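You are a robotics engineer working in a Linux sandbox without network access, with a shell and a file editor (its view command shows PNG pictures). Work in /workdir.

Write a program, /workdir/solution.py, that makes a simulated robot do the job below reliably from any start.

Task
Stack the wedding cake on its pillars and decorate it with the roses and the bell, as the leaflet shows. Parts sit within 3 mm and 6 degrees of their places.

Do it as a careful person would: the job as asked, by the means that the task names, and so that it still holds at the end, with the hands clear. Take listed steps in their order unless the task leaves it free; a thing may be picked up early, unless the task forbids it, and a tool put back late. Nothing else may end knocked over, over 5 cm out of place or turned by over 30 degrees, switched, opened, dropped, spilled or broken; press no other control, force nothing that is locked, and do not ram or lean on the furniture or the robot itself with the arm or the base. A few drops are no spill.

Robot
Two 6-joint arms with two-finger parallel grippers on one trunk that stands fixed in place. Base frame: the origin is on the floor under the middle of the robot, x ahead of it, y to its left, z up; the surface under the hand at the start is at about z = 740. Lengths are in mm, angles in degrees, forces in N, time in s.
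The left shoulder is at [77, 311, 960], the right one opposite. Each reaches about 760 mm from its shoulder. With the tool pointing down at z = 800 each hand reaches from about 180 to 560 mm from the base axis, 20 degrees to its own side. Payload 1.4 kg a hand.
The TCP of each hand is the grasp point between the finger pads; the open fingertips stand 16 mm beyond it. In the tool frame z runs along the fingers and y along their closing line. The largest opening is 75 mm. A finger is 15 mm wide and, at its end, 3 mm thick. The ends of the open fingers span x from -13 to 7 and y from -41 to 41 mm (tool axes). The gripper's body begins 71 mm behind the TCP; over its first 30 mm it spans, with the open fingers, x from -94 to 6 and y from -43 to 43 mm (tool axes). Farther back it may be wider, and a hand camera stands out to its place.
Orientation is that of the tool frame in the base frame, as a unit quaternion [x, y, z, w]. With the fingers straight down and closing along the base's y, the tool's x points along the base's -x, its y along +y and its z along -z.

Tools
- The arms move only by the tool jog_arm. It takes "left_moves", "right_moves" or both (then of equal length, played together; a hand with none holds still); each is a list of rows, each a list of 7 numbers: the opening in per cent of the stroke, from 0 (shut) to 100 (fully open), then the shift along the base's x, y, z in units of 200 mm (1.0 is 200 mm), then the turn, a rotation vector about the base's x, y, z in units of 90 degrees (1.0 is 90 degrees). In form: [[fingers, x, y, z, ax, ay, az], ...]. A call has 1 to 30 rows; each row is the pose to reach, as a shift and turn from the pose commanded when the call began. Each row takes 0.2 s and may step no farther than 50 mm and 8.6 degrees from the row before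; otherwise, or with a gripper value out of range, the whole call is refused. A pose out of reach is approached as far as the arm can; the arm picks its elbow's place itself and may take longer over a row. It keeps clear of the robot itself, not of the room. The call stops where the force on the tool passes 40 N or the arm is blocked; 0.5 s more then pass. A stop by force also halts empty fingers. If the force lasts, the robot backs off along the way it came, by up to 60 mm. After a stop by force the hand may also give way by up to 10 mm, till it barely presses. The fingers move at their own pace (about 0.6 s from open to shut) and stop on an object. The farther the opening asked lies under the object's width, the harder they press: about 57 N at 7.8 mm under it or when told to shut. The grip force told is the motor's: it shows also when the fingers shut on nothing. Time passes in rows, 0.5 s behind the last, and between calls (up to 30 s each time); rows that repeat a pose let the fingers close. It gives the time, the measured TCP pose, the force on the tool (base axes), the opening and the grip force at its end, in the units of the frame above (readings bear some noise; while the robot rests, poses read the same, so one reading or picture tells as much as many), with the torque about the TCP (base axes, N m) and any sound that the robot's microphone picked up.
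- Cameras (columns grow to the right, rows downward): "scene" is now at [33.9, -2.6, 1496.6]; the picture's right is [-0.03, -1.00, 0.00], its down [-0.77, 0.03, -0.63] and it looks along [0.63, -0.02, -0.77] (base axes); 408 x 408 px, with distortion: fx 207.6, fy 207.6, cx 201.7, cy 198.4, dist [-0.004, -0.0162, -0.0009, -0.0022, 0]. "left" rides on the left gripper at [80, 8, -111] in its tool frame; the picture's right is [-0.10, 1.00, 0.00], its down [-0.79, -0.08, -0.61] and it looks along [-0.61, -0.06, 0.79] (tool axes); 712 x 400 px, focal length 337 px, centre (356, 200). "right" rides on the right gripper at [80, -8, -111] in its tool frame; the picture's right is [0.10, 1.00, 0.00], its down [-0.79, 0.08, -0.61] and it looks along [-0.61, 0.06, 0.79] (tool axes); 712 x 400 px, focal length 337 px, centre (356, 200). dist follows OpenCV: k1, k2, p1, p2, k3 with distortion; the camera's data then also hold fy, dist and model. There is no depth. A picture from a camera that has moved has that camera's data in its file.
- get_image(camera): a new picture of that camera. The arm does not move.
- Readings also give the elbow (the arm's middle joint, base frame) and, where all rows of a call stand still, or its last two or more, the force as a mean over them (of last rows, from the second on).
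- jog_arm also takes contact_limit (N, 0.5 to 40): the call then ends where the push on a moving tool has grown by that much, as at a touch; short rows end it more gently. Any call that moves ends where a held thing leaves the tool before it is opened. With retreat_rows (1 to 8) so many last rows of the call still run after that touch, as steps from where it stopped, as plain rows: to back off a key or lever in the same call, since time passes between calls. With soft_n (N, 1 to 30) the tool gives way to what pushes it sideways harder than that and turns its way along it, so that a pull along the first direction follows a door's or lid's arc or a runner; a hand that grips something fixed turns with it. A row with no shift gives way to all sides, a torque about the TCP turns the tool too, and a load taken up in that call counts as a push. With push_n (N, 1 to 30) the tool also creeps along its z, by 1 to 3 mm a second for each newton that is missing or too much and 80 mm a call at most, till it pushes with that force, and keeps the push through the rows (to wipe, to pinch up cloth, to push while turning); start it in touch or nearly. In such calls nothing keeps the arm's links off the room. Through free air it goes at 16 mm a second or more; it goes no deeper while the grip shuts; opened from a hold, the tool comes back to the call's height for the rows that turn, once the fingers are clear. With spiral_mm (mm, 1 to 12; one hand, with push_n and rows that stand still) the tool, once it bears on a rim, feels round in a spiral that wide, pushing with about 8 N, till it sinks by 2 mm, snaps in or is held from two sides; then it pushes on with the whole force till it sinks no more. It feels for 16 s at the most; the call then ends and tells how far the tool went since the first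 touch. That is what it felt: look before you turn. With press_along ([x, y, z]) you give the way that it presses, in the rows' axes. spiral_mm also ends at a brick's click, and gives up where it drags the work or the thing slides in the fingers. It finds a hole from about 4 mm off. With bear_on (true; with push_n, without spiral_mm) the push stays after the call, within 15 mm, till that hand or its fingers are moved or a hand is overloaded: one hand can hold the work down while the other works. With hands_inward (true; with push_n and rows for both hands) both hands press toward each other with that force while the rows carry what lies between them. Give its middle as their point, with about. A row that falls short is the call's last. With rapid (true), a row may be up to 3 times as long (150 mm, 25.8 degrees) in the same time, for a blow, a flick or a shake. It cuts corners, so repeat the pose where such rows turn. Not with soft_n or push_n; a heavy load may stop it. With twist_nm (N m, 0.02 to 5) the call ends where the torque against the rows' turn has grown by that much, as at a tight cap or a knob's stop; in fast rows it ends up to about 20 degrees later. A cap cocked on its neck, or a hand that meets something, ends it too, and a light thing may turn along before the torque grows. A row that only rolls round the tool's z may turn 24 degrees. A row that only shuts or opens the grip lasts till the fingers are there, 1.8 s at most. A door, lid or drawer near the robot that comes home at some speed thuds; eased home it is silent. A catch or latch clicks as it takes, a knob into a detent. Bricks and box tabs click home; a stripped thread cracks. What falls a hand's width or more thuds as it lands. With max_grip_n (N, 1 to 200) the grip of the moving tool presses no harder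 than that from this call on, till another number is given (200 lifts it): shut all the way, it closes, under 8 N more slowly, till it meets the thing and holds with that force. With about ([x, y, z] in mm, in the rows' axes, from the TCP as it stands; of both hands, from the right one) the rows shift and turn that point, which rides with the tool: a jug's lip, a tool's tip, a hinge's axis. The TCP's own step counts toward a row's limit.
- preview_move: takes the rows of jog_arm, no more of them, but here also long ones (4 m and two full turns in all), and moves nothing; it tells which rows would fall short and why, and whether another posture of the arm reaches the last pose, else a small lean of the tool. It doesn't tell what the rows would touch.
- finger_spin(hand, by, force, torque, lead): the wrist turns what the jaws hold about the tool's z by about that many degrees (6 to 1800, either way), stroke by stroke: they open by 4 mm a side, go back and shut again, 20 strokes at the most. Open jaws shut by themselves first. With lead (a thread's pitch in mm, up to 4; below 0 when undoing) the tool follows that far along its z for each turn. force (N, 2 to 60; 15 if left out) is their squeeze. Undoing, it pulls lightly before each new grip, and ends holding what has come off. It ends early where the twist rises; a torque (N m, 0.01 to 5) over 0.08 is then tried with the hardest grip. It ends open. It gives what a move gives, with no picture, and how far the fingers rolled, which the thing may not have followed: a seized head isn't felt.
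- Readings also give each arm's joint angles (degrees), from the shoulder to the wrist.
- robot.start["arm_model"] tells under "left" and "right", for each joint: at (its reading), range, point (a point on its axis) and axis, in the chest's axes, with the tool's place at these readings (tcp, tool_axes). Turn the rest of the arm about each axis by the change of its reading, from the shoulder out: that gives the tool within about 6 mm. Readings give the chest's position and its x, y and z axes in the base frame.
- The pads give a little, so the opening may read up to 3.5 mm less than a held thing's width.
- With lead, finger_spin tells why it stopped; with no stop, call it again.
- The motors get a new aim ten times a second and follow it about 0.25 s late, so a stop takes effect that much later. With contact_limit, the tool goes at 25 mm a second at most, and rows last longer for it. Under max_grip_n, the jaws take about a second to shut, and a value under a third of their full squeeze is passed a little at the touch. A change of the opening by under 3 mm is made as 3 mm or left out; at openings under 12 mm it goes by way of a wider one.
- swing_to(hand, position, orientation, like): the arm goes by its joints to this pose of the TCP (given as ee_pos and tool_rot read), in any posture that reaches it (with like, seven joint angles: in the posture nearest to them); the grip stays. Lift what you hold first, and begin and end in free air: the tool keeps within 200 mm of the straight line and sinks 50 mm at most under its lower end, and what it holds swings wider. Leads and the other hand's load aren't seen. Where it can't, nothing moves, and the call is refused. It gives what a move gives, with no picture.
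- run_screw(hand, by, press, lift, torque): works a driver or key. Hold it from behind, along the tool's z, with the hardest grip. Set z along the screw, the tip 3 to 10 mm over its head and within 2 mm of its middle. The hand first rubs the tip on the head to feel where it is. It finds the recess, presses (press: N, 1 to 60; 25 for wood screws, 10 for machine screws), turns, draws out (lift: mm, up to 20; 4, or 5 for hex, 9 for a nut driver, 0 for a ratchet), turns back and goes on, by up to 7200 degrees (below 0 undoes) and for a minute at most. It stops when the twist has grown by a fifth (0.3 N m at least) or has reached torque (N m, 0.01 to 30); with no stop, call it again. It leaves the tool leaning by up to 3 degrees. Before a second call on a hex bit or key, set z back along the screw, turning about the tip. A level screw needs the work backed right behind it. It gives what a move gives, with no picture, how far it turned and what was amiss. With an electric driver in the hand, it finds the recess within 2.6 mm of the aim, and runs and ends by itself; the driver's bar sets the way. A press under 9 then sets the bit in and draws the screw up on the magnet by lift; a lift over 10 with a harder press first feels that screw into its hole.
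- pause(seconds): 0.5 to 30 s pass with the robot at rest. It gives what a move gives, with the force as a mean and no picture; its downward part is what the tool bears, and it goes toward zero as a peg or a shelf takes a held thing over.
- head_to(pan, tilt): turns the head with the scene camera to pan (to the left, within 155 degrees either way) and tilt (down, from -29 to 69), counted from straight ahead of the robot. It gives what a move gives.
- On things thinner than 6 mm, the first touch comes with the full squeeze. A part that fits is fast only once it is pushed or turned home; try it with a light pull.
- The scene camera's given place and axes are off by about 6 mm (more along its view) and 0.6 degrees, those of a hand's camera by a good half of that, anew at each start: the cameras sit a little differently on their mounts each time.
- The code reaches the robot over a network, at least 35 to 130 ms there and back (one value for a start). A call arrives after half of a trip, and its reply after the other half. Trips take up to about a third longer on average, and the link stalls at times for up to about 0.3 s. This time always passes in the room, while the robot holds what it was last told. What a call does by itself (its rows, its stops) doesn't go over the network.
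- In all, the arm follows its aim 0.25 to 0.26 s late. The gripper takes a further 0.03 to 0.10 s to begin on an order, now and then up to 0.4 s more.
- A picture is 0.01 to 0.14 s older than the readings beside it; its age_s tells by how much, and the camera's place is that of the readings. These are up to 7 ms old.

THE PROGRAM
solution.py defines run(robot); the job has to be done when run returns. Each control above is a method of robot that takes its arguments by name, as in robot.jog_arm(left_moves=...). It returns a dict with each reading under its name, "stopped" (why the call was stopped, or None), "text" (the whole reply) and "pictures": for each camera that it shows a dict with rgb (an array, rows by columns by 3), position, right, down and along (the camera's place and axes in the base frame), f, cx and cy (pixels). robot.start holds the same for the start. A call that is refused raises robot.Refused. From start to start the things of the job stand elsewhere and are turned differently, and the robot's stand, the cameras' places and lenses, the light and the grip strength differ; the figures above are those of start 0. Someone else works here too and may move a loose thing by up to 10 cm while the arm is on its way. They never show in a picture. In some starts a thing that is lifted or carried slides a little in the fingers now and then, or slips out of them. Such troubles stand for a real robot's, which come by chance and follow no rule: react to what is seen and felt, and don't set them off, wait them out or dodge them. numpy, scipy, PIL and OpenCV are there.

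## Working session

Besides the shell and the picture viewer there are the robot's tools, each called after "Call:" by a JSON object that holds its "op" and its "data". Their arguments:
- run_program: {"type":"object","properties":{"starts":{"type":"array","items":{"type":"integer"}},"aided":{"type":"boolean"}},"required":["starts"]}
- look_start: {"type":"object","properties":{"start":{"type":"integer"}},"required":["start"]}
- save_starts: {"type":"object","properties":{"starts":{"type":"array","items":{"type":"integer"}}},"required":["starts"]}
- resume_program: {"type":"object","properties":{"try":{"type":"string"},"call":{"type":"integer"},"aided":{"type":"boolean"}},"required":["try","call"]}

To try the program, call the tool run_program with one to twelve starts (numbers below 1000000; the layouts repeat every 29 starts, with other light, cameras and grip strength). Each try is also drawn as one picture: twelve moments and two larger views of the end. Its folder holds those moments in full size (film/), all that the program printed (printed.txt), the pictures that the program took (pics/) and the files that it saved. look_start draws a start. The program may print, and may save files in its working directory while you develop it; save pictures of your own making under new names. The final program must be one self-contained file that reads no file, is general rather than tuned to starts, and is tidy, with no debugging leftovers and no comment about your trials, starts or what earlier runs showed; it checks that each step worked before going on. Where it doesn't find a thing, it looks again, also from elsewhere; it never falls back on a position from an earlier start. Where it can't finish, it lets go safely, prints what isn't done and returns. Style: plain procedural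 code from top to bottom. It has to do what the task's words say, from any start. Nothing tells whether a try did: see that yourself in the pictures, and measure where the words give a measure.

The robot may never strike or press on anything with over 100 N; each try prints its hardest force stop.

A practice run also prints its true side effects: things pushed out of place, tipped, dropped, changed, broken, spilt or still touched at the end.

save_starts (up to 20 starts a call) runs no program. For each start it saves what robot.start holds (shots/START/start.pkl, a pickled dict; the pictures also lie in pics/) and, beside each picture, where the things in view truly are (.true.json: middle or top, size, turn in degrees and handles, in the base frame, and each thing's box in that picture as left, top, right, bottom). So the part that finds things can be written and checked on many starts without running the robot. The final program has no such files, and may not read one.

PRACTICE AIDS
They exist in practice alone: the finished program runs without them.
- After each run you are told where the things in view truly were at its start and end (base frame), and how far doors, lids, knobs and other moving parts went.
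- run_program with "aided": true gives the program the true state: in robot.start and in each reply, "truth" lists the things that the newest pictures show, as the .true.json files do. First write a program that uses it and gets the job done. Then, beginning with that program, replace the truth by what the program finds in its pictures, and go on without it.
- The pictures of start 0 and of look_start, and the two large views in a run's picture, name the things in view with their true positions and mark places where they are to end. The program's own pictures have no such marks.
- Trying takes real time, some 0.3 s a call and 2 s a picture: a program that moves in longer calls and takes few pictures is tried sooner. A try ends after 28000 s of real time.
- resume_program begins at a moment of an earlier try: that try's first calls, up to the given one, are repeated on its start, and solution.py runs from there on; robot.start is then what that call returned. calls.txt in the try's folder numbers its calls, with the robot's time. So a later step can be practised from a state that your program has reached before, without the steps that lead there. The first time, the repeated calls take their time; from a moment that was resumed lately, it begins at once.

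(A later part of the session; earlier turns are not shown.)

```bash
cd /workdir; cat dev/cal.py dev/parts.py dev/scene.py dev/dbg.py dev/mk.sh tmp/w.py tmp/ed.py
```

```text
def calibrate(arms, cake, yaw):
    """Fit both arms' errors to pictures of the bottom tier's holes. Returns the tier's place and yaw."""
    sightings = []
    for arm in arms:
        s, views, whites = arm["sign"], [], []
        set_fingers(arm, 75, rows=1)
        for x, y, z, heading, pitch in [(-20, 90, 950, -70, 15), (-30, 80, 885, -65, 30), (-50, 30, 920, -30, 10), (-60, 0, 880, 0, 18), (-80, 30, 910, 15, 5)]:
            place = np.array([cake[0] + x, cake[1] + s * y, z])
            pitch = next((p for p in range(pitch, 60, 4) if to_reading(arm, place, attitude(s * heading, p), 2.5)), 60)
            travel(arm, place, attitude(s * heading, pitch))
            views.append(look(arm))
        travel(arm, [300, s * 330, 980], attitude(0, 10))
        find_lens(arm, views)
        for view in views:
            view = placed(arm, view, arm["errors"])
            spots = dark_spots(view)
            seen, holes = match(on_level(view, spots, BOTTOM_TOP), BOTTOM_HOLES, cake, yaw, 45, 60)
            if len(seen) >= 4:
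                sightings.append((arms.index(arm), view, spots[seen], holes))
                around = cv2.blur(view["rgb"], (5, 5))[tuple(np.clip(spots[seen] + [18, 0], 0, [711, 399]).astype(int).T[::-1])]
                whites += list(around / around[:, 1:2])
        if sum(sighting[0] == arms.index(arm) for sighting in sightings) < 4:
            print("few", [(s[0], len(s[3])) for s in sightings])  #D
            return None
        arm["white"] = np.median(whites, axis=0).astype(np.float32)
    prior = np.r_[arms[0]["errors"], arms[1]["errors"], cake[:2], yaw]
    spread = np.r_[np.tile(np.r_[[0.6, 1, 1, 1, 1, 2], 0.01, 0.04, 0.05, 0.2, 0.4, 0.4, 0.025, [0.3] * 3], 2), 15, 15, 30]
    play_spread = np.r_[0.4, 0.4, 0.3, np.radians([0.1, 0.1, 0.15])]

    def misfit(x):
        values = prior + x[:35] * spread
        holes = BOTTOM_HOLES @ spin(values[34]).T + [values[32], values[33], BOTTOM_TOP]
        parts = [x]
        for (k, view, spots, which), loose in zip(sightings, x[35:].reshape(-1, 6) * play_spread):
            view = placed(arms[k], view, values[16 * k:16 * k + 16])
            view = dict(view, at=view["at"] + loose[:3], axes=turn(loose[3:]) @ view["axes"])
            parts.append((project(view, holes[which]) - spots).ravel() / 0.3)
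        return np.concatenate(parts)

    rough = least_squares(misfit, np.zeros(35 + 6 * len(sightings)), ftol=1e-3, max_nfev=10)
    fit = least_squares(misfit, rough.x, loss="soft_l1", f_scale=2, ftol=1e-3, max_nfev=15)
    values = prior + fit.x[:35] * spread
    if fit.cost > 100:
        print("bad", fit.cost)  #D
        return None
    arms[0]["errors"], arms[1]["errors"] = values[:16], values[16:32]
    print("cal", [(s[0], len(s[3])) for s in sightings], fit.cost, values[32:], "\n", values[:16], arms[0]["lens"], "\n", values[16:32], arms[1]["lens"])  #D
    return np.array([values[32], values[33], BOTTOM_TOP]), values[34]


# ---------------------------------------------------------------- round parts in pictures

def pillar_profile(spike, height):
    return [(-spike, 1.0), (7 - spike, 3.6), (0, 3.6), (0, 9.4), (3, 9.4), (3, 7), (height - 15, 7), (height - 15, 9.4), (height, 9.4)]


ROSE_PROFILE = [(-22, 0.5), (-18, 2.1), (0, 2.1), (0, 7.6), (8, 10.6), (17, 12.8), (21, 8.5)]
BELL_PROFILE = [(-22, 0.5), (-18, 2.1), (0, 2.1), (0, 17), (3, 16), (10, 12.2), (22, 10.4), (28, 8), (31, 3), (33, 3), (36, 4.2), (39, 2)]
GREEN = (-0.27, -0.53, 0.4)
WOOD = (0.3, -0.55, 0.55)
PILLAR = {"colour": "white", "rack": 790, "spacing": 52, "width": 18.5, "pad": 0, "pitch": 6, "force": 30}
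ROSE = {"profile": ROSE_PROFILE, "rings": (), "stem": GREEN, "rack": 770, "spacing": 60, "width": 27, "hold": 17, "pad": 3, "pitch": 6, "force": 20}
PARTS = {
    "tall pillar": dict(PILLAR, profile=pillar_profile(44, 50), rings=(3.0, 35.3), hold=41),
    "short pillar": dict(PILLAR, profile=pillar_profile(33, 30), rings=(3.0, 15.3), hold=22),
    "red rose": dict(ROSE, colour=(1.3, -0.1, 0.7)),
    "pink rose": dict(ROSE, colour=(0.55, 0.1, 0.45)),
    "yellow rose": dict(ROSE, colour=(0.12, -1.15, 0.6)),
    "bell": dict(ROSE, profile=BELL_PROFILE, colour=(0.3, -1.15, 0.6), stem=None, width=23, hold=19, pad=10, pitch=33),
}


def likeness(view, colour):
    """How well each pixel fits a colour: white, gold, or one given by redness, blueness and spread."""
    rgb = view["rgb"] / view["white"]
    if colour == "white":
        return np.clip((3 * rgb[..., 2] - 2 * rgb[..., 1]) / 170, -0.2, 1.3)
    if colour == "gold":
        return np.clip(1.5 * np.log((rgb.min(2, where=[True, True, False], initial=999) + 30) / (rgb[..., 2] + 30)), 0, 1.3)
    logs = np.log(cv2.GaussianBlur(rgb, (0, 0), 0.7) + 8)
    redness, blueness = np.minimum(logs[..., 0] - logs[..., 1], 1.3), np.maximum(logs[..., 2] - logs[..., 1], -1.15)
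    near = 1 - np.hypot(redness - colour[0], blueness - colour[1]) / colour[2]
    return np.clip(1.5 * near, 0, 1) * np.clip((rgb.max(2) - 25) / 30, 0, 1)


def edges(image, blur=4):
    return cv2.GaussianBlur(image, (0, 0), 0.7) - cv2.GaussianBlur(image, (0, 0), blur)


def outline(view, part, seat, axis):
    """Polygons in the picture that cover the part's stem, its body and its gold rings."""
    side = np.cross(axis, view["at"] - seat)
    side /= norm(side)
    angles = np.linspace(0, 2 * np.pi, 24, endpoint=False)
    circle = np.outer(np.cos(angles), side) + np.outer(np.sin(angles), np.cross(side, axis))
    count = len(part["profile"])
    sizes = np.array(part["profile"] + [(height + edge, 9.9) for height in part["rings"] for edge in (0.9, -0.9)], float)
    circles = project(view, seat + sizes[:, :1, None] * axis + sizes[:, 1:, None] * circle).astype(np.float32)
    hulls = [cv2.convexHull(np.vstack(circles[k:k + 2]))[:, 0] for k in range(count - 1)]
    rings = [np.vstack([circles[k, :13], circles[k + 1, 12::-1]]) for k in range(count, len(circles), 2)]
    mouth = [project(view, seat + part["profile"][-1][0] * axis + 6 * circle)] if rings else []
    return {"stem": hulls[:2], "body": hulls[3:], "rings": rings, "mouth": mouth}


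def stencil(filled, cut, corner, size):
    canvas = np.zeros((size[1] * 4, size[0] * 4), np.uint8)
    for polygons, value in ((filled, 255), (cut, 0)):
        for polygon in polygons:
            cv2.fillPoly(canvas, [np.round((polygon - corner + 0.375) * 64).astype(np.int32)], value, shift=4)
    return cv2.resize(canvas, tuple(size), interpolation=cv2.INTER_AREA).astype(np.float32) / 255


def frame(polygons, margin):
    points = np.vstack(polygons)
    corner = np.floor(points.min(0)).astype(int) - margin
    return corner, np.ceil(points.max(0)).astype(int) + margin - corner


def crop(image, corner, size):
    return cv2.warpAffine(image, np.float32([[1, 0, -corner[0]], [0, 1, -corner[1]]]), tuple(size), flags=cv2.INTER_NEAREST)


def slide(marks, filled, cut, reach, blur):
    """How well a stencil fits a picture's marks at each shift up to reach (pixels)."""
    corner, size = frame(filled, 3 * blur)
    shape = stencil(filled, cut, corner, size)
    piece = crop(marks, corner - reach, size + 2 * reach)
    scores = [cv2.matchTemplate(layer, shape, cv2.TM_CCORR) for layer in cv2.split(piece)]
    return (scores[0] if len(scores) == 1 else np.linalg.norm(scores, axis=0)) / (shape * edges(shape, blur)).sum()


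def peak(scores):
    _, score, _, (x, y) = cv2.minMaxLoc(cv2.resize(scores, None, fx=8, fy=8, interpolation=cv2.INTER_CUBIC))
    return score, (np.array([x, y]) + 0.5) / 8 - len(scores) / 2


def marks_of(view, colour, blur):
    """A picture's edges in one colour, worked out once."""
    key = ("marks", colour, blur)
    if key not in view:
        view[key] = edges(likeness(view, colour), blur)
    return view[key]


def features(view, part, seat, axis, reach):
    """Heights along the part of what shows best on it, each with its scores for shifts up to reach."""
    shape = outline(view, part, seat, axis)
    if part["rings"]:
        return [(height, slide(marks_of(view, "gold", 2), [ring], [], reach, 2)) for height, ring in zip(part["rings"], shape["rings"])]
    found = [(part["profile"][-1][0] / 2, slide(marks_of(view, part["colour"], 4), shape["body"], [], reach, 4))]
    if part["stem"]:
        found.append((part["profile"][0][0] / 2, slide(marks_of(view, part["stem"], 4), shape["stem"], shape["body"], reach, 4)))
    return found


def find_standing(view, part, seat, reach):
    """Look for an upright part within reach (mm) of a place. Returns how well it shows, and its place."""
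    middle = UP * part["profile"][-1][0] / 2
    for distance in (reach, 3):
        pixels = int(distance * view["f"] / norm(seat - view["at"])) + 2
        shape = outline(view, part, seat, UP)
        score, step = peak(slide(marks_of(view, part["colour"], 4), shape["body"], shape["rings"] + shape["mouth"], pixels, 4))
        seat = on_level(view, project(view, seat + middle) + step, seat[2] + middle[2]) - middle
    return score, seat


def find_held(view, part, grip, doubt):
    """Fit the part's seat and axis in the tool's frame, starting from grip. Returns how well it shows, and the new grip.

    Its distance from the camera may change by about doubt (mm).
    """
    place, rot = view["tool"]
    tip = part["profile"][0][0]
    sight = grip[0] + tip * grip[1] - rot.T @ (view["at"] - place)
    sight /= norm(sight)
    across = np.array([[sight[2], 0, -sight[0]], [0, 1, 0], sight])

    def posed(x):
        swing = turn(np.radians([x[3], x[4], 0]))
        return swing @ grip[0] + x[:3] @ across, swing @ grip[1]

    def pixel(x, height):
        seat, axis = posed(x)
        return project(view, place + rot @ (seat + height * axis))

    def fitted(x, seen):
        return least_squares(lambda x: np.r_[np.ravel([(pixel(x, h) - at) / error for h, at, error in seen]), x / [2, 2, doubt, 2.5, 2.5]], x).x

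    x, error = np.zeros(5), 0.4 if part["rings"] else 2.5
    found = features(view, part, place + rot @ grip[0], rot @ grip[1], 28)
    _, step = peak(sum(cv2.GaussianBlur(cv2.dilate(scores, np.ones((9, 1))), (0, 0), 1) for _, scores in found))
    x = fitted(x, [(height, pixel(x, height) + step, error) for height, _ in found])
    for reach in (7, 3):
        seat, axis = posed(x)
        peaks = [(height, *peak(scores)) for height, scores in features(view, part, place + rot @ seat, rot @ axis, reach)]
        seen = [(height, pixel(x, height) + step, error) for height, _, step in peaks]
        x = fitted(x, seen)
    seat, axis = posed(x)
    shape = outline(view, part, place + rot @ seat, rot @ axis)
    corner, size = np.round(pixel(x, tip)).astype(int) - [11, 6], np.array([23, 22 if part["rings"] else 14])
    piece = crop(view["rgb"][..., 2], corner - 8, size + 16)
    fit, step = peak(-cv2.matchTemplate(piece, cv2.GaussianBlur(stencil(shape["stem"], [], corner, size), (0, 0), 0.8), cv2.TM_CCOEFF_NORMED))
    view["tipfit"] = (round(fit, 2), step)  #D
    if fit > 0.85 and np.abs(step).max() < 7.5:
        x = fitted(x, seen + [(tip, pixel(x, tip) + step, 0.3)])
    return min(score for _, score, _ in peaks), posed(x)


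def arc(view, centre, radius, span, count):
    """Points of a level circle about centre, on the side that faces the camera."""
    toward = view["at"] - centre
    angles = np.arctan2(toward[1], toward[0]) + np.radians(np.linspace(-span, span, count))
    return centre + radius * np.c_[np.cos(angles), np.sin(angles), 0 * angles]


def search(view, layers, origin, spans):
    """The shift and yaw about origin, within spans, that bring points onto their marks. Layers are (marks, points).

    Returns the mean of the marks there, and that shift and yaw.
    """
    best, grid = np.zeros(4), np.mgrid[[slice(-1, 1.01, 0.2 if span else 3) for span in spans]].reshape(4, -1).T * spans
    while True:
        step = 0.2 * np.abs(grid[:, :2]).max() * view["f"] / norm(origin - view["at"])
        tried, total = best + grid, 0
        for marks, points in layers:
            local = points - origin
            flat = (local[:, 0] + 1j * local[:, 1]) * np.exp(1j * np.radians(tried[:, 3:]))
            moved = np.dstack([flat.real, flat.imag, 0 * flat.real + local[:, 2]]) + origin + tried[:, None, :3]
            wide = cv2.GaussianBlur(cv2.dilate(marks, np.ones((int(step / 3) * 2 + 1,) * 2)), (0, 0), 0.1 + step / 4)
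            total += cv2.remap(wide, project(view, moved).astype(np.float32), None, cv2.INTER_LINEAR).mean(1)
        best, grid = tried[total.argmax()], grid * 0.4
        if step < 0.3:
            return total.max() / len(layers), best


# ---------------------------------------------------------------- the table from the head

TIER_SHAPES = {"bottom": (118, 100, 76.5), "middle": (72, 60, 66), "top": (42, 30, 56)}


def head_view(robot):
    """A picture from the head, freed of distortion and balanced on the white of the cake."""
    picture = robot.get_image(camera="scene")["pictures"]["scene"]
    lens = np.array([[picture["f"], 0, picture["cx"] - 0.5], [0, picture.get("fy", picture["f"]), picture["cy"] - 0.5], [0, 0, 1]])
    plain = np.array([[2 * picture["f"], 0, 400], [0, 2 * picture["f"], 400], [0, 0, 1]])
    rgb = cv2.remap(picture["rgb"], *cv2.initUndistortRectifyMap(lens, np.array(picture.get("dist", [0.0] * 5)), None, plain, (800, 800), cv2.CV_32FC1), cv2.INTER_CUBIC)
    view = {"rgb": rgb.astype(np.float32), "f": 2 * picture["f"], "middle": np.array([400.0, 400.0]), "at": np.array(picture["position"], float),
            "axes": tidy(np.c_[picture["right"], picture["down"], picture["along"]])}
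    view["ground"] = on_level(view, np.dstack(np.meshgrid(np.arange(800), np.arange(800))), TABLE + 30)
    x, y = view["ground"][..., 0], view["ground"][..., 1]
    middle = view["rgb"][(x > 280) & (x < 560) & (np.abs(y) < 300)]
    view["white"] = np.median(middle[middle.min(1) > np.percentile(middle.min(1), 88)], axis=0) / 230
    view["table"] = (x > 230) & (x < 780) & (np.abs(y) < 560)
    return view


def find_tiers(view, names):
    """Places (x, y) of the named tiers that stand on the table, the larger first."""
    pale = (view["rgb"] / view["white"]).min(2)
    ground = np.median(pale[view["table"]])
    white, found = np.clip((pale - ground) / (205 - ground), 0, 1), {}
    for name in names:
        plate, cake, height = TIER_SHAPES[name]
        part = {"profile": [(0, 1)] * 3 + [(8, plate), (12, plate), (12, cake), (height, cake)], "rings": ()}
        marks, best = edges(white, 8), (0, None)
        for x, y in np.mgrid[300:601:100, -400:401:100].reshape(2, -1).T:
            seat = np.array([x, y, TABLE])
            for reach in (35, 5):
                score, step = peak(slide(marks, outline(view, part, seat, UP)["body"], [], reach, 8))
                seat = on_level(view, project(view, seat + 25 * UP) + step, TABLE + 25) - 25 * UP
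            if score > best[0] and 220 < seat[0] < 640:
                best = (score, seat)
        if best[0] < 0.3:
            continue
        found[name] = best[1][:2]
        white *= 1 - cv2.dilate(stencil(outline(view, part, best[1], UP)["body"], [], np.zeros(2), (800, 800)), np.ones((5, 5)))
    return found


def find_rack(view, sign):
    """Points (x, y) of the wooden rack on one side of the table, or None."""
    wood = ((likeness(view, WOOD) > 0.5) & view["table"] & (sign * view["ground"][..., 1] > 0)).astype(np.uint8)
    wood = cv2.morphologyEx(cv2.morphologyEx(wood, cv2.MORPH_OPEN, np.ones((3, 3))), cv2.MORPH_CLOSE, np.ones((9, 9)))
    count, labels, boxes, _ = cv2.connectedComponentsWithStats(wood)
    if count < 2 or boxes[1:, 4].max() < 500:
        return None
    return view["ground"][labels == 1 + boxes[1:, 4].argmax()][:, :2]


# ======== dev logging
import sys, pickle, base64, copy
np.set_printoptions(suppress=True, linewidth=200, precision=2)
LOG = []
CALLS = [0]
MARKS = {}
NOTE = ['']
HEADS = set()
import builtins
_out = []
def print(*a, **k):
    _out.append(' '.join(str(x) for x in a))
    if a and str(a[0]).startswith(('Stopped', 'STOP', '>')): builtins.print(*a)
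class Counted:
    def __init__(s, robot): s.r = robot; s.start = robot.start
    def __getattr__(s, n):
        if n == 'Refused': return s.r.Refused
        def f(**k):
            out = getattr(s.r, n)(**k)
            CALLS[0] += 1
            head = out.get('text', '').split('time_s')[0].strip()
            if n == 'jog_arm' and head not in HEADS: HEADS.add(head); print('TEXT', CALLS[0], head[:300])
            return out
        return f
_look, _play = look, play_together
def look(arm, tag=None):
    v = _look(arm)
    LOG.append(dict(kind='view', call=CALLS[0], side=arm['side'], tag=tag or sys._getframe(1).f_code.co_name, width=arm['width'], lens=arm['lens'].copy(), view=dict(v, rgb=v['rgb'].astype(np.uint8)), note=NOTE[0]))
    return v
def play_together(arms, paths, **o):
    r = _play(arms, paths, **o)
    for arm, poses in zip(arms, paths):
        LOG.append(dict(kind='play', call=CALLS[0], side=arm['side'], aim=poses[-1], read=arm['read'], q=arm['q'], force=arm['force'], width=arm['width'], stop=r, true=true_pose(arm)))
    if r: print('STOP', r)
    return r
def mark(name, L, R, **state):
    play(L, [L['aim']])
    MARKS[name] = copy.deepcopy(dict(call=CALLS[0], L=dict(L, robot=None), R=dict(R, robot=None), state=state))
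    print('MARK', name, CALLS[0])
def restore(robot):
    m = pickle.loads(base64.b64decode(STATE))
    m['L']['robot'] = m['R']['robot'] = robot
    CALLS[0] = m['call']
    for n, t in m['state']['W']['tiers'].items(): t['name'] = n
    m['state']['W'].setdefault('head error', np.zeros(2))
    for a in (m['L'], m['R']): a['world'] = m['state']['W']; a.setdefault('depth', 0.0)
    return m['L'], m['R'], m['state']
def save(**k):
    for l in LOG:
        if l["kind"] == "view": l["view"] = {a: b for a, b in l["view"].items() if not isinstance(a, tuple)}; l["view"]["rgb"] = cv2.imencode(".jpg", l["view"]["rgb"], [cv2.IMWRITE_JPEG_QUALITY, 98, cv2.IMWRITE_JPEG_SAMPLING_FACTOR, cv2.IMWRITE_JPEG_SAMPLING_FACTOR_444])[1]
    open('dbg.txt', 'w').write('\n'.join(_out) + '\n')
    pickle.dump(dict(log=LOG, marks=MARKS, **k), open('log.pkl', 'wb'))
def show(arm, t=''):
    p, r = true_pose(arm)
    print(t, arm['side'], 'true', p.round(1), 'lag', (arm['read'][0] - arm['aim'][0]).round(1), np.degrees(turn_of(arm['read'][1] @ arm['aim'][1].T)).round(1), 'F', arm['force'], 'w', arm['width'], 'q', np.degrees(arm['q']).round())
def truth(robot, camera='scene'):
    return robot.get_image(camera=camera).get('truth')
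def thing(robot, name, camera='scene'):
    r = [t for t in truth(robot, camera) if t['name'] == name]
    return r[0] if r else None
def tr(arm, p, a, tag=None):
    try:
        travel(arm, p, a); show(arm)
        if tag: return look(arm, tag)
    except Failed as e: print(e)
job = run
def experiment(robot): job(robot)
def run(robot):
    try: experiment(Counted(robot))
    finally: save()
def T(robot, name='middle tier'):
    t=thing(robot,name); print('      TRUE',t and (t['centre'],t['yaw'],t['tilt']))
#!/bin/bash
# mk.sh [run mark] < experiment
cd /workdir
cat ${PARTS:-dev/core.py dev/cal.py dev/parts.py dev/scene.py dev/peg.py dev/tier.py dev/top.py dev/main.py} dev/dbg.py > solution.py
if [ -n "$1" ]; then python3 -c "
import pickle,base64,sys
m=pickle.load(open('/workdir/runs/$1/log.pkl','rb'))['marks']['$2']
print('STATE=%r'%base64.b64encode(pickle.dumps(m)))
print('resume at call',m['call'],file=sys.stderr)" >> solution.py; fi
cat >> solution.py
import sys,time; sys.path.insert(0,'/workdir/dev')
from ld import *
for f in 'core cal parts scene peg tier top main'.split(): exec(open(f'/workdir/dev/{f}.py').read())
import json
def things(n):
    T=json.load(open(f'/workdir/shots/{n}/pics/000_scene.true.json'))
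    return T if isinstance(T,list) else T.get('things',T)
L,R=new_arm(Fake(0),'left',None),new_arm(Fake(0),'right',None)
def world_of(n):
    T=things(n); N={t['name']:t for t in T}
    W={'tiers':{},'stock':{'left':[],'right':[]},'racks':{}}
    for k,h in (('bottom',BOTTOM_HOLES),('middle',MIDDLE_HOLES),('top',np.zeros((1,3)))):
        t=N[k+' tier']; W['tiers'][k]=new_tier(k,t['centre'],t['yaw']+90,h)
    for t in T:
        if t['name'] in('tall pillar','short pillar'): W['stock']['left'].append((t['name'],np.r_[t['centre'][:2],790.]))
        if t['name']=='bell topper': W['stock']['right']+=[(nm,np.r_[t['centre'][:2],770.]+spin(t['yaw']+90)@[a,b,0]) for nm,(a,b) in zip(np.random.RandomState(n).permutation(ROSE_ORDER),[(a,b) for a in (0,60) for b in (60,120,180)])]
        if t['name']=='bell topper': W['stock']['right'].append(('bell',np.r_[t['centre'][:2],770.]))
    W['racks']={k:[(*p[:2],35,p[2]) for _,p in v] for k,v in W['stock'].items()}; L['world']=R['world']=W
    return W
def views(run):
    return [dict(l['view'],rgb=l['view']['rgb'].astype(np.float32),tag=l['tag'],side=l['side'],width=l['width']) for l in load(run)['log'] if l['kind']=='view']
import copy
def sub(f,a,b,n=1):
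    f='/workdir/dev/'+f; s=open(f).read(); assert s.count(a)>=1,(f,a); assert n!=1 or s.count(a)==1,(f,a,s.count(a)); open(f,'w').write(s.replace(a,b))
def cut(f,a,b,new):
    f='/workdir/dev/'+f; s=open(f).read(); i=s.index(a); j=s.index(b,i+1) if b else len(s); open(f,'w').write(s[:i]+new+s[j:])
```

```bash
cd /workdir; cp -r dev tmp/dev_048; grep -n -A40 "MARK roses" runs/048_start37/dbg.txt | cut -c1-220; echo; grep -n -A60 "MARK shorts" runs/048_start34/dbg.txt | cut -c1-220
```

```text
121:MARK roses 290
122-find middle [0, 1, 2, 3] [364.05 198.32 804.42] -33.6
123-find middle [0, 1, 2, 3] [364.62 197.84 803.69] -33.6
124-find middle [0, 1, 2, 3] [364.04 201.38 806.92] -33.8
125-find middle [0, 1, 2, 3] [363.68 200.93 807.27] -33.9
126-cradle (np.float64(8.0), array([-90.,  74.]), np.float64(28.05691488735127), np.float64(10.0))
127-hover True [array([362.79, 197.92, 804.41]), array([364.28, 200.74, 809.06])]
128-  bear [ 0.7  2.6 -2.4] [-0.8  0.1  0.5] gap 9.2 lag [3, 5]
129-  bear [ 0.   0.5 -0.6] [ 0.2 -0.1  0.4] gap 9.7 lag [2, 4]
130-  bear [ 1.  -0.6 -0.7] [ 0.7 -0.1  0.8] gap 2.3 lag [3, 3]
131-  bear [-0.1  0.5  0.1] [-0.   0.2 -0.1] gap 0.5 lag [17, 32]
132-STOP stopped in row 8 (right hand): the arm was blocked (hand on something outside); the commanded pose is now the measured one
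133-STOP stopped in row 4 (right hand): the arm was blocked (hand on something outside); the commanded pose is now the measured one
134-Stopped, as the hands were stopped: stopped in row 4 (right hand): the arm was blocked (hand on something outside); the commanded pose is now the measured one. Not done: middle tier, short pillars, top tier, bell.
135-MARK stopped 310

183:MARK shorts 410
184-find top [0] [ 314.71 -260.11  796.  ] 0.0
185-find top False [ 314.71 -260.11  796.  ] 0.0
186-survey {'bottom': array([421.12, -55.71]), 'top': array([ 311.05, -347.73])}
187-> moved bottom [387.94 -43.4  816.06] [423.45 -51.48]
188-> moved middle [391.11 -42.61 920.68] [423.45 -51.48]
189-> moved top [ 314.71 -260.11  796.  ] [ 313.38 -343.51]
190-find top [0] [ 321.59 -349.52  796.01] 0.0
191-find top [0] [ 321.01 -349.21  796.  ] 0.0
192-top up 40 55.4 0.51 [ 1.54  2.81 -1.27] 11.3 [0.97 0.27]
193-  rings 0.075 [ 7.97 16.92  0.33 -0.61]
194-  top 0.52 [ 0.12 -0.26  0.65] -0.4 rel [   5.8  -106.55   30.77] 55.4
195-  rings 0.051 [0.   1.92 0.   1.28]
196-  top 0.51 [0.18 0.05 0.83] 0.0 rel [ 0.52 -2.58 20.09] 55.4
197-  rings 0.081 [ 0.9  -0.38 -1.86 -0.76]
198-  top 0.49 [ 0.36 -0.02  0.61] -0.3 rel [0.   0.01 4.37] 55.4
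199-find top [0] [455.03 -33.13 993.17] 11.5
200-find top False [455.03 -33.13 993.17] 11.5
201-survey {'bottom': array([386.5 , -47.82])}
202-> moved bottom [423.45 -51.48 816.06] [388.83 -43.6 ]
203-> moved middle [432.31 -33.03 919.15] [388.83 -43.6 ]
204-> moved top [455.03 -33.13 993.17] [388.83 -43.6 ]
205-find top False [388.83 -43.6  993.17] 11.5
206-survey {'bottom': array([386.5 , -47.82])}
207-find top [0] [392.07 -13.53 993.2 ] 11.5
208-find top False [392.07 -13.53 993.2 ] 11.5
209-survey {'bottom': array([386.5 , -47.82])}
210-> moved top [392.07 -13.53 993.2 ] [388.83 -43.6 ]
211-find top False [388.83 -43.6  993.2 ] 11.5
212-survey {'bottom': array([386.5 , -47.82])}
213-Stopped, as the top tier is not to be seen. Not done: top tier, bell.
214-MARK stopped 462
```

```bash
cd /workdir; for r in 048_start33 048_start35 048_start38 048_start41 048_start43 048_start46 048_start34; do echo == $r; grep -A24 "^cradle" runs/$r/dbg.txt | grep -E "cradle|bear" | cut -c1-130; done; cat tmp/a6.py
```

```text
== 048_start33
cradle (np.float64(7.0), array([-74.,  82.]), np.float64(-23.426567903498324), np.float64(10.0))
  bear [-0.9  0.6 -0.3] [ 0.1 -0.  -0.4] gap 8.6 lag [4, 4]
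  bear [-1.6 -0.9  0.5] [ 1.1  0.3 -0.1] gap 9.5 lag [4, 3]
  bear [-0.7  1.2  0.9] [1.4 0.  0.5] gap 1.7 lag [5, 2]
  bear [-0.5  0.3  1.2] [0.8 0.3 0. ] gap -0.0 lag [15, 28]
  bear [1.3 0.5 2. ] [ 0.3 -0.1 -0.2] gap -0.4 lag [17, 45]
  bear [3.2 1.1 2.5] [ 0.4 -0.5 -0.5] gap -0.7 lag [17, 45]
  bear [ 0.8 -0.3  1.7] [ 0.3 -0.2  0.1] gap -0.6 lag [17, 40]
  bear [-0.8 -1.6  0.5] [ 0.9 -0.4  0.1] gap -0.4 lag [26, 30]
  bear [-1.8 -0.8 -1.6] [-0.9  0.6  0.9] gap 0.6 lag [28, 31]
  bear [1.3 0.8 1. ] [-0.5  0.   0.3] gap 0.8 lag [26, 29]
  bear [ 0.7  0.8 -0.2] [ 0.  -0.2  0.1] gap 1.0 lag [27, 29]
  bear [1.  0.1 0.8] [ 0.1 -0.1 -0.5] gap 1.0 lag [26, 28]
  bear [0.9 0.5 2.9] [-0.2  0.1 -0.5] gap 0.9 lag [26, 27]
  bear [0.5 0.6 1.3] [-0.3 -0.  -0.4] gap 0.6 lag [21, 17]
  bear [-0.9  0.5 -1.9] [-0.1  0.2 -0.1] gap 1.9 lag [4, 3]
  bear [-2.7  0.1 -4.5] [-0.7  1.   0. ] gap 11.5 lag [3, 2]
  bear [-1.4  0.4 -4. ] [-1.4  1.1 -0.1] gap 13.1 lag [1, 3]
== 048_start35
cradle (np.float64(5.0), array([-90.,  50.]), np.float64(56.61814517367486), np.float64(10.0))
  bear [ 0.4 -0.4 -0.2] [-0.3  0.2  0.2] gap 8.8 lag [4, 5]
  bear [0.5 0.3 1.7] [-0.2  0.1  0.4] gap 8.2 lag [5, 6]
  bear [-0.8  1.4  1.5] [ 0.2  0.  -0.1] gap 2.4 lag [5, 5]
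  bear [-1.   1.7  1.8] [-0.6  0.7 -0.3] gap 0.4 lag [22, 31]
  bear [1.  1.9 2.3] [-0.6  0.1 -0.2] gap -0.0 lag [21, 50]
  bear [2.2 2.3 0.4] [-0.4  0.1 -0.7] gap -0.3 lag [21, 52]
  bear [ 0.4 -0.2  1.2] [ 0.1 -0.5 -0.9] gap -0.1 lag [22, 45]
  bear [ 1.9 -2.7 -0.4] [0.4 0.1 0.1] gap -1.0 lag [36, 21]
  bear [-0.8  0.6 -0.9] [-0.7 -0.9  1. ] gap 0.9 lag [38, 23]
  bear [-1.2  1.3  0.4] [-0.1 -0.3  0.9] gap 0.3 lag [38, 21]
  bear [-0.6  0.3  0.3] [0.3 0.2 0.2] gap 0.4 lag [38, 21]
  bear [ 0.  -0.4 -0.1] [-0.4 -0.2  0.1] gap 0.5 lag [39, 21]
  bear [ 0.7 -0.1  2.5] [-0.1 -0.3  0.2] gap 0.1 lag [36, 21]
  bear [ 0.2 -0.7  1.3] [-0.3 -0.1 -0.1] gap 0.1 lag [22, 20]
  bear [ 0.2 -0.3 -0. ] [-0.5 -0.5 -0.2] gap 1.4 lag [1, 4]
  bear [-1.6 -0.6 -2.7] [-0.3  0.2 -0.2] gap 10.2 lag [3, 2]
  bear [-1.7 -0.7 -1.8] [ 0.4  0.9 -0.5] gap 12.0 lag [4, 5]
== 048_start38
cradle (np.float64(7.0), array([-90.,  66.]), np.float64(-13.884110611057004), np.float64(10.0))
  bear [-1.2  0.6 -0.1] [ 0.2  0.  -0.2] gap 8.8 lag [4, 4]
  bear [-0.  -0.6 -0.2] [ 0.5 -0.1  0.1] gap 9.4 lag [3, 3]
  bear [-0.3 -0.6 -0.2] [ 0.8 -0.2 -0.1] gap 1.4 lag [3, 3]
  bear [-1.5 -0.6 -0.1] [ 0.4  0.3 -0.5] gap 0.1 lag [16, 35]
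  bear [1.  0.1 1. ] [ 0.5 -0.2 -0.8] gap -0.3 lag [19, 52]
  bear [2.  0.6 1. ] [ 0.2 -0.2 -1.1] gap -0.4 lag [19, 51]
  bear [ 0.1 -0.1  0.7] [-1.2  0.1 -0. ] gap -0.7 lag [20, 43]
  bear [ 0.6 -1.   1.3] [ 1.5 -0.8  0.6] gap -0.1 lag [24, 32]
  bear [ 0.4 -0.1  0.1] [-0.1 -0.   1.2] gap 0.1 lag [22, 32]
  bear [-0.2  0.3 -0.3] [-0.2  0.1  0.4] gap 0.2 lag [24, 32]
  bear [-0.1  0.1 -0.7] [ 0.2  0.1 -0. ] gap 0.1 lag [24, 33]
  bear [ 0.5 -0.3  0.4] [ 0.4 -0.  -0.3] gap 0.2 lag [23, 33]
  bear [ 0.6 -0.3  1.9] [ 0.3 -0.1 -0.2] gap -0.0 lag [23, 32]
  bear [-0.1 -0.3  0.3] [ 0.   0.1 -0. ] gap 0.2 lag [18, 21]
  bear [-0.2 -1.  -2.2] [-0.2  0.   0.1] gap 0.9 lag [1, 2]
  bear [-1.3 -0.1 -2.8] [ 0.1  0.3 -0.1] gap 11.0 lag [2, 2]
  bear [-0.6  0.1 -2.4] [-0.4  0.6 -0.1] gap 12.4 lag [5, 3]
== 048_start41
cradle (np.float64(7.5), array([-86.,  74.]), np.float64(-6.6279314353116305), np.float64(10.0))
  bear [-2.1 -0.8 -1.4] [-0.2  0.1 -0.7] gap 8.3 lag [3, 3]
  bear [-0.4 -0.5  0.7] [-0.  -0.1 -0.2] gap 8.9 lag [3, 4]
  bear [ 0.6 -0.   0.7] [ 0.2 -0.1  0.5] gap 1.9 lag [3, 4]
  bear [0.2 0.4 1.2] [-0.3  0.2  0.5] gap 0.3 lag [18, 33]
  bear [0.9 0.6 1.4] [-0.2  0.1  0.3] gap -0.2 lag [19, 52]
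  bear [2.6 1.5 0.9] [ 0.4 -0.4 -0. ] gap -0.4 lag [19, 53]
  bear [1.1 0.4 1.6] [-1.  0. -0.] gap -0.1 lag [21, 44]
  bear [ 0.6 -1.5  1.8] [ 1.1 -0.3  0.1] gap -0.6 lag [25, 26]
  bear [-1.3 -0.7 -1.7] [-1.2  0.4  0.8] gap 0.0 lag [26, 27]
  bear [0.4 0.8 0.9] [ 0.5 -0.2  0.2] gap 0.1 lag [25, 26]
  bear [ 0.   0.5 -0.4] [-0.6  0.3  0.2] gap 0.2 lag [26, 26]
  bear [0.5 0.4 0.6] [ 0.6 -0.1 -0.4] gap -0.0 lag [25, 26]
  bear [0.6 0.3 2.7] [ 0.3 -0.  -0.2] gap -0.3 lag [24, 24]
  bear [-0.1  0.1  0.9] [ 0.3 -0.1 -0.4] gap -0.0 lag [17, 16]
  bear [-0.4  0.  -0.6] [ 0.7 -0.1 -0.2] gap 1.0 lag [3, 3]
  bear [-2.5 -0.2 -3.3] [ 0.6  0.3 -0.5] gap 10.8 lag [3, 2]
  bear [-1.2 -0.  -2.3] [ 0.1  0.2 -0.5] gap 12.0 lag [5, 4]
== 048_start43
cradle (np.float64(9.5), array([-90.,  86.]), np.float64(-3.551608436184061), np.float64(10.0))
  bear [-2.1 -0.6 -1.3] [ 0.2  0.3 -0.3] gap 9.1 lag [3, 3]
  bear [-0.6 -0.2  0. ] [ 0.7 -0.1  0.8] gap 9.4 lag [3, 2]
  bear [1.2 0.2 0.7] [ 0.5 -0.1 -0.4] gap 1.7 lag [3, 3]
  bear [ 0.2 -0.3  0.5] [0.4 0.1 0.5] gap -0.2 lag [14, 32]
  bear [1.9 1.  1.4] [ 0.2 -0.3  0.4] gap -0.8 lag [18, 47]
  bear [3.7 2.1 2.8] [-0.2 -0.6  0.1] gap -0.9 lag [18, 46]
  bear [-0.4 -0.8  0.6] [-0.4 -0.1  0.2] gap -0.3 lag [18, 41]
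  bear [-0.5 -1.9  1.6] [ 1.4 -0.3 -0.1] gap -0.5 lag [25, 25]
  bear [ 1.4  0.8 -0.6] [-0.8 -0.1  0.7] gap 0.0 lag [25, 24]
  bear [ 0.1  0.7 -1.2] [-0.6  0.2  0.2] gap 0.3 lag [27, 23]
  bear [ 0.2  0.  -0.3] [ 1.  -0.3 -0.5] gap -0.0 lag [25, 24]
  bear [-0.1 -0.7  0.7] [-1.   0.1  0.3] gap -0.2 lag [26, 23]
  bear [ 0.3 -0.6  2.8] [-0.3  0.1  0.1] gap -0.5 lag [25, 22]
  bear [-0.4 -0.9  1. ] [-0.3  0.3  0.2] gap -0.4 lag [17, 16]
  bear [-2.1 -0.6 -1.1] [-0.7  0.6 -0.3] gap 1.4 lag [3, 3]
  bear [-3.3 -0.7 -4.3] [-1.   1.1 -0.2] gap 12.2 lag [4, 3]
  bear [-1.5 -0.9 -2.3] [-0.3  0.7 -0.4] gap 13.2 lag [4, 5]
== 048_start46
cradle (np.float64(7.5), array([-90.,  70.]), np.float64(-12.029243989834946), np.float64(10.0))
  bear [-1.4  0.6 -1.1] [ 0.2  0.  -0.7] gap 8.1 lag [3, 4]
  bear [ 0.5 -1.   0.9] [ 1.1 -0.4  0. ] gap 9.3 lag [5, 3]
  bear [1.1 0.1 0.4] [ 1.9 -0.2  0.4] gap 2.8 lag [5, 3]
  bear [-0.4 -0.1  1.1] [0.9 0.3 0.6] gap 0.5 lag [18, 33]
  bear [2.  0.5 1.7] [ 0.7 -0.4  0.4] gap 0.1 lag [20, 51]
  bear [ 4.  -0.2  2.2] [ 0.5 -0.8  0.1] gap -0.1 lag [19, 51]
  bear [ 0.5 -0.4 -0.2] [-0.2  0.2  0.7] gap -0.4 lag [21, 45]
  bear [-0.6 -0.8  1.6] [ 0.8 -0.6 -0.2] gap -0.3 lag [26, 32]
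  bear [ 0.1 -0.8 -1.1] [-0.4  0.   0. ] gap 0.2 lag [25, 33]
  bear [0.2 0.8 0.4] [-1.7  0.7  0.5] gap 0.3 lag [27, 30]
  bear [ 1.   1.2 -0.2] [-0.  -0.2 -0.7] gap 0.6 lag [27, 31]
  bear [-0.1  0.1  0.3] [ 1.4 -0.2 -0.2] gap 0.5 lag [26, 32]
  bear [ 0.2 -0.5  1.3] [ 0.6 -0.2 -0.1] gap -0.0 lag [26, 30]
  bear [0.2 0.3 1.9] [0.6 0.  0. ] gap 0.1 lag [22, 17]
  bear [-1.7  0.9 -0.4] [0.7 0.4 0.3] gap 1.7 lag [4, 3]
  bear [-3.8 -0.3 -3.3] [0.3 0.9 0.5] gap 10.6 lag [4, 2]
  bear [-2.8 -0.4 -2. ] [0.2 0.8 0.5] gap 12.6 lag [2, 3]
== 048_start34
cradle (np.float64(4.0), array([-90.,  42.]), np.float64(1.9217421826526078), np.float64(10.0))
  bear [-1.   0.7 -1.2] [-0.6  0.5  0.5] gap 8.8 lag [3, 5]
  bear [0.7 0.8 2.1] [-0.3  0.   0.9] gap 8.5 lag [4, 6]
  bear [0.3 0.8 1.5] [ 0.5 -0.2 -0.4] gap 2.3 lag [5, 5]
  bear [0.3 1.7 1.5] [ 0.2  0.4 -0.4] gap 0.0 lag [21, 31]
  bear [2.5 0.1 3.6] [ 0.4 -0.5 -0.8] gap -0.3 lag [19, 48]
  bear [3.9 0.8 2.3] [ 0.6 -0.6 -1.2] gap -0.2 lag [20, 50]
  bear [0.5 0.2 0.6] [-0.8  0.3 -0.6] gap -0.4 lag [22, 42]
  bear [ 0.8 -2.6  2.2] [ 0.9 -0.9 -0.6] gap -0.0 lag [24, 31]
  bear [-1.1  0.4 -2.4] [-0.4  0.3  1.7] gap 0.4 lag [22, 33]
  bear [ 0.3 -0.  -0.6] [-0.5  0.3  0.7] gap 0.3 lag [24, 32]
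  bear [ 1.3 -0.1  1.3] [ 0.6 -0.4 -0.1] gap 0.8 lag [22, 32]
  bear [ 0.1 -0.1 -0.4] [-0.   0.2 -0.2] gap 0.6 lag [23, 33]
  bear [ 0.2 -0.6  2.5] [ 0.6 -0.2 -0.1] gap 0.2 lag [21, 31]
  bear [-0.  -0.3  0.8] [ 0.4 -0.2 -0. ] gap 0.5 lag [16, 20]
  bear [-1.8  0.1 -1.7] [0.3 0.1 0.2] gap 1.5 lag [3, 2]
  bear [-2.5  0.5 -2.4] [-0.2  0.4 -0.4] gap 11.8 lag [3, 2]
  bear [-2.6 -0.2 -3. ] [ 0.2  0.5 -0.7] gap 12.9 lag [4, 4]
exec(open('/workdir/tmp/w.py').read())
np.set_printoptions(suppress=True,precision=1,linewidth=200)
for run in ['048_start%d'%n for n in (37,35,34,38,46,41,33,43)]+['046_start11','046_start18']:
    try: d=load(run)
    except Exception as e: print(run,'no log'); continue
    c0=d['marks']['roses']['call']; c1=d['marks'].get('middle',d['marks'].get('stopped'))['call']
    P=[l for l in d['log'] if l['kind']=='play' and c0<l['call']<=c1 and l['side']=='right']
    P=[l for l in P if norm(l['aim'][0]-l['read'][0])>25 or l['stop']]
    print(run)
    for l in P[:5 if '37' in run else 4]:
        qa=solve(R,*l['aim'],l['q'],-9)
        print('   ',l['call'],'lag',l['aim'][0]-l['read'][0],round(norm(l['aim'][0]-l['read'][0])),'deg %.1f'%np.degrees(norm(turn_of(l['aim'][1]@l['read'][1].T))),'dq',None if qa is None else np.degrees(qa-l['q']),'q',np.degrees(l['q']).round(),'F',l['force'],l['stop'] and l['stop'][:18])
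```

```bash
cd /workdir; python3 tmp/a6.py 2>&1 | cut -c1-220
```

```text
048_start37
    307 lag [ 8.1 21.6 22. ] 32 deg 6.2 dq [ 0.3 -0.4 -0.9 -4.9 -0.7  0.6] q [ 58.  45. 102. -12.  77. -18.] F [-2.6 -5.9 -0.5] None
    308 lag [13.9 33.5 42.8] 56 deg 10.1 dq [ 0.4 -1.6 -1.4 -7.1 -0.9  0.3] q [ 58.  45. 102. -12.  77. -18.] F [-0.8 -0.8  0.9] stopped in row 8 (
    309 lag [14.5 30.4 42. ] 54 deg 9.3 dq [ 0.2 -1.8 -1.5 -6.1 -0.7  0.5] q [ 58.  45. 103. -13.  77. -18.] F [ 0.1 -0.6 -0.4] stopped in row 4 (
048_start35
    295 lag [ 7.9 21.8 20.2] 31 deg 6.0 dq [ 0.3 -0.3 -0.9 -4.8 -0.8  0.2] q [57. 54. 85. -3. 95.  5.] F [-4.  -6.   1.4] None
    296 lag [13.6 29.7 38.1] 50 deg 9.0 dq [ 0.3 -1.4 -1.2 -6.3 -0.6  0.2] q [57. 54. 85. -4. 96.  5.] F [-3.4 -5.3 -2. ] None
    297 lag [11.9 28.6 41.5] 52 deg 8.8 dq [ 0.3 -2.  -1.  -5.8 -0.7  0. ] q [57. 53. 84. -1. 96.  5.] F [-0.3 -2.1 -2.7] None
    298 lag [ 8.  23.4 37.5] 45 deg 8.1 dq [ 0.3 -1.4 -1.4 -5.2 -1.  -0. ] q [57. 39. 76. 19. 95.  4.] F [-1.7 -4.5 -2.3] None
048_start34
    294 lag [10.  20.8 20.3] 31 deg 5.7 dq [ 0.2 -0.5 -1.1 -4.  -0.4  0.2] q [56. 52. 91. -4. 99. 12.] F [-1.8 -2.6 -0.4] None
    295 lag [16.3 29.1 34.6] 48 deg 8.8 dq [ 0.2 -1.3 -1.2 -6.3 -0.2  0. ] q [ 56.  52.  91.  -3. 100.  12.] F [-2.  -5.  -1.3] None
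    296 lag [14.7 28.4 38.2] 50 deg 8.3 dq [ 0.2 -1.8 -1.5 -5.  -0.4  0.1] q [ 56.  50.  91.  -2. 100.  12.] F [-0.9 -1.3 -3.5] None
    297 lag [10.4 22.5 33.8] 42 deg 7.6 dq [ 0.3 -1.3 -1.5 -4.8 -0.4  0. ] q [56. 37. 81. 22. 99. 12.] F [-1.2 -2.1 -1.7] None
048_start38
    308 lag [10.8 24.9 22.9] 35 deg 6.5 dq [ 0.3 -0.6 -1.3 -4.6 -0.6  0.1] q [ 57.  45. 104.  -8.  82.  -6.] F [-1.4 -4.3 -1.1] None
    309 lag [14.6 33.3 36.5] 52 deg 9.1 dq [ 0.4 -1.5 -1.6 -6.1 -0.7  0.3] q [ 57.  45. 103.  -8.  82.  -7.] F [-0.1 -1.4 -2.6] None
    310 lag [13.5 32.2 37.5] 51 deg 8.9 dq [ 0.4 -1.7 -1.6 -5.6 -0.8  0.3] q [ 57.  43. 103.  -6.  82.  -6.] F [-1.3 -3.8 -3. ] None
    311 lag [ 9.4 26.4 33.2] 43 deg 8.1 dq [ 0.6 -1.1 -1.6 -5.4 -0.5  0.3] q [56. 28. 94. 18. 81. -7.] F [-1.1 -3.6 -3. ] None
048_start46
    300 lag [ 7.2 23.  22.1] 33 deg 6.3 dq [ 0.5 -0.6 -0.7 -4.9 -1.3  0.3] q [ 52.  48.  97.  -6.  78. -17.] F [-2.  -5.3 -0.1] None
    301 lag [11.7 31.4 38.2] 51 deg 9.0 dq [ 0.6 -1.6 -1.3 -6.  -1.5  0.3] q [ 52.  47.  97.  -7.  78. -18.] F [ 1.1 -2.2 -2.1] None
    302 lag [ 9.5 31.5 38.8] 51 deg 9.0 dq [ 0.6 -1.7 -1.3 -5.7 -2.   0.3] q [ 51.  45.  96.  -5.  79. -18.] F [-0.9 -3.8 -3.9] None
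    303 lag [ 5.1 26.3 36.2] 45 deg 8.1 dq [ 0.8 -1.3 -1.6 -4.9 -1.5  0.2] q [ 52.  33.  86.  18.  78. -17.] F [-0.4 -4.1 -2.8] None
048_start41
    293 lag [ 5.5 24.8 21.2] 33 deg 6.4 dq [ 0.5 -0.4 -1.  -4.7 -1.4  0.2] q [ 56.  52.  89.  -1.  79. -14.] F [-1.1 -1.9 -1.9] None
    294 lag [11.  33.9 37.5] 52 deg 9.3 dq [ 0.6 -1.4 -1.5 -6.2 -1.4  0.1] q [ 56.  52.  89.  -2.  79. -14.] F [-0.1 -3.1 -1.4] None
    295 lag [ 8.9 32.6 40.5] 53 deg 8.7 dq [ 0.6 -1.8 -1.8 -4.9 -1.5  0.2] q [ 56.  50.  89.  -0.  79. -14.] F [-0.6 -4.  -2.3] None
    296 lag [ 4.6 26.7 34.7] 44 deg 8.1 dq [ 0.7 -1.2 -1.7 -4.9 -1.4 -0.1] q [ 56.  37.  79.  23.  79. -14.] F [-1.  -4.2 -2.7] None
048_start33
    293 lag [ 1.8 21.4 18.2] 28 deg 5.3 dq [ 0.7 -0.5 -1.  -3.3 -1.9  0.1] q [ 52.  50.  93.  -1.  69. -23.] F [ 0.3 -3.7 -1.6] None
    294 lag [ 6.4 30.5 32.4] 45 deg 8.1 dq [ 0.7 -1.3 -1.5 -4.8 -2.3  0. ] q [ 52.  50.  93.  -1.  70. -23.] F [-0.9 -4.1 -1.9] None
    295 lag [ 4.2 29.5 33.9] 45 deg 7.7 dq [ 0.8 -1.5 -1.6 -4.  -2.4  0. ] q [ 52.  48.  92.   1.  70. -23.] F [-0.5 -3.9 -3.2] None
    296 lag [-0.5 25.5 30.6] 40 deg 7.2 dq [ 1.1 -1.2 -1.5 -4.1 -1.9  0.1] q [ 52.  36.  82.  24.  69. -24.] F [ 0.2 -3.7 -1.5] None
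048_start43
    307 lag [ 5.3 23.2 21.1] 32 deg 6.3 dq [ 0.6 -0.7 -0.6 -4.8 -1.4  0.2] q [ 55.  45. 102.  -6.  69. -22.] F [-2.  -5.9  0. ] None
    308 lag [ 8.8 30.5 34.7] 47 deg 8.4 dq [ 0.6 -1.5 -1.4 -5.3 -1.7  0.2] q [ 55.  45. 102.  -7.  69. -22.] F [ 1.5 -1.8 -3.3] None
    309 lag [ 7.1 29.2 34.3] 46 deg 8.1 dq [ 0.6 -1.6 -1.4 -4.9 -1.8  0.1] q [ 55.  43. 102.  -5.  69. -22.] F [-0.2 -4.  -2.2] None
    310 lag [ 3.8 25.7 31.7] 41 deg 7.9 dq [ 0.7 -1.  -1.6 -5.  -1.8  0.1] q [ 55.  28.  93.  18.  69. -22.] F [-0.3 -4.9 -2.7] None
046_start11 no log
046_start18 no log
```

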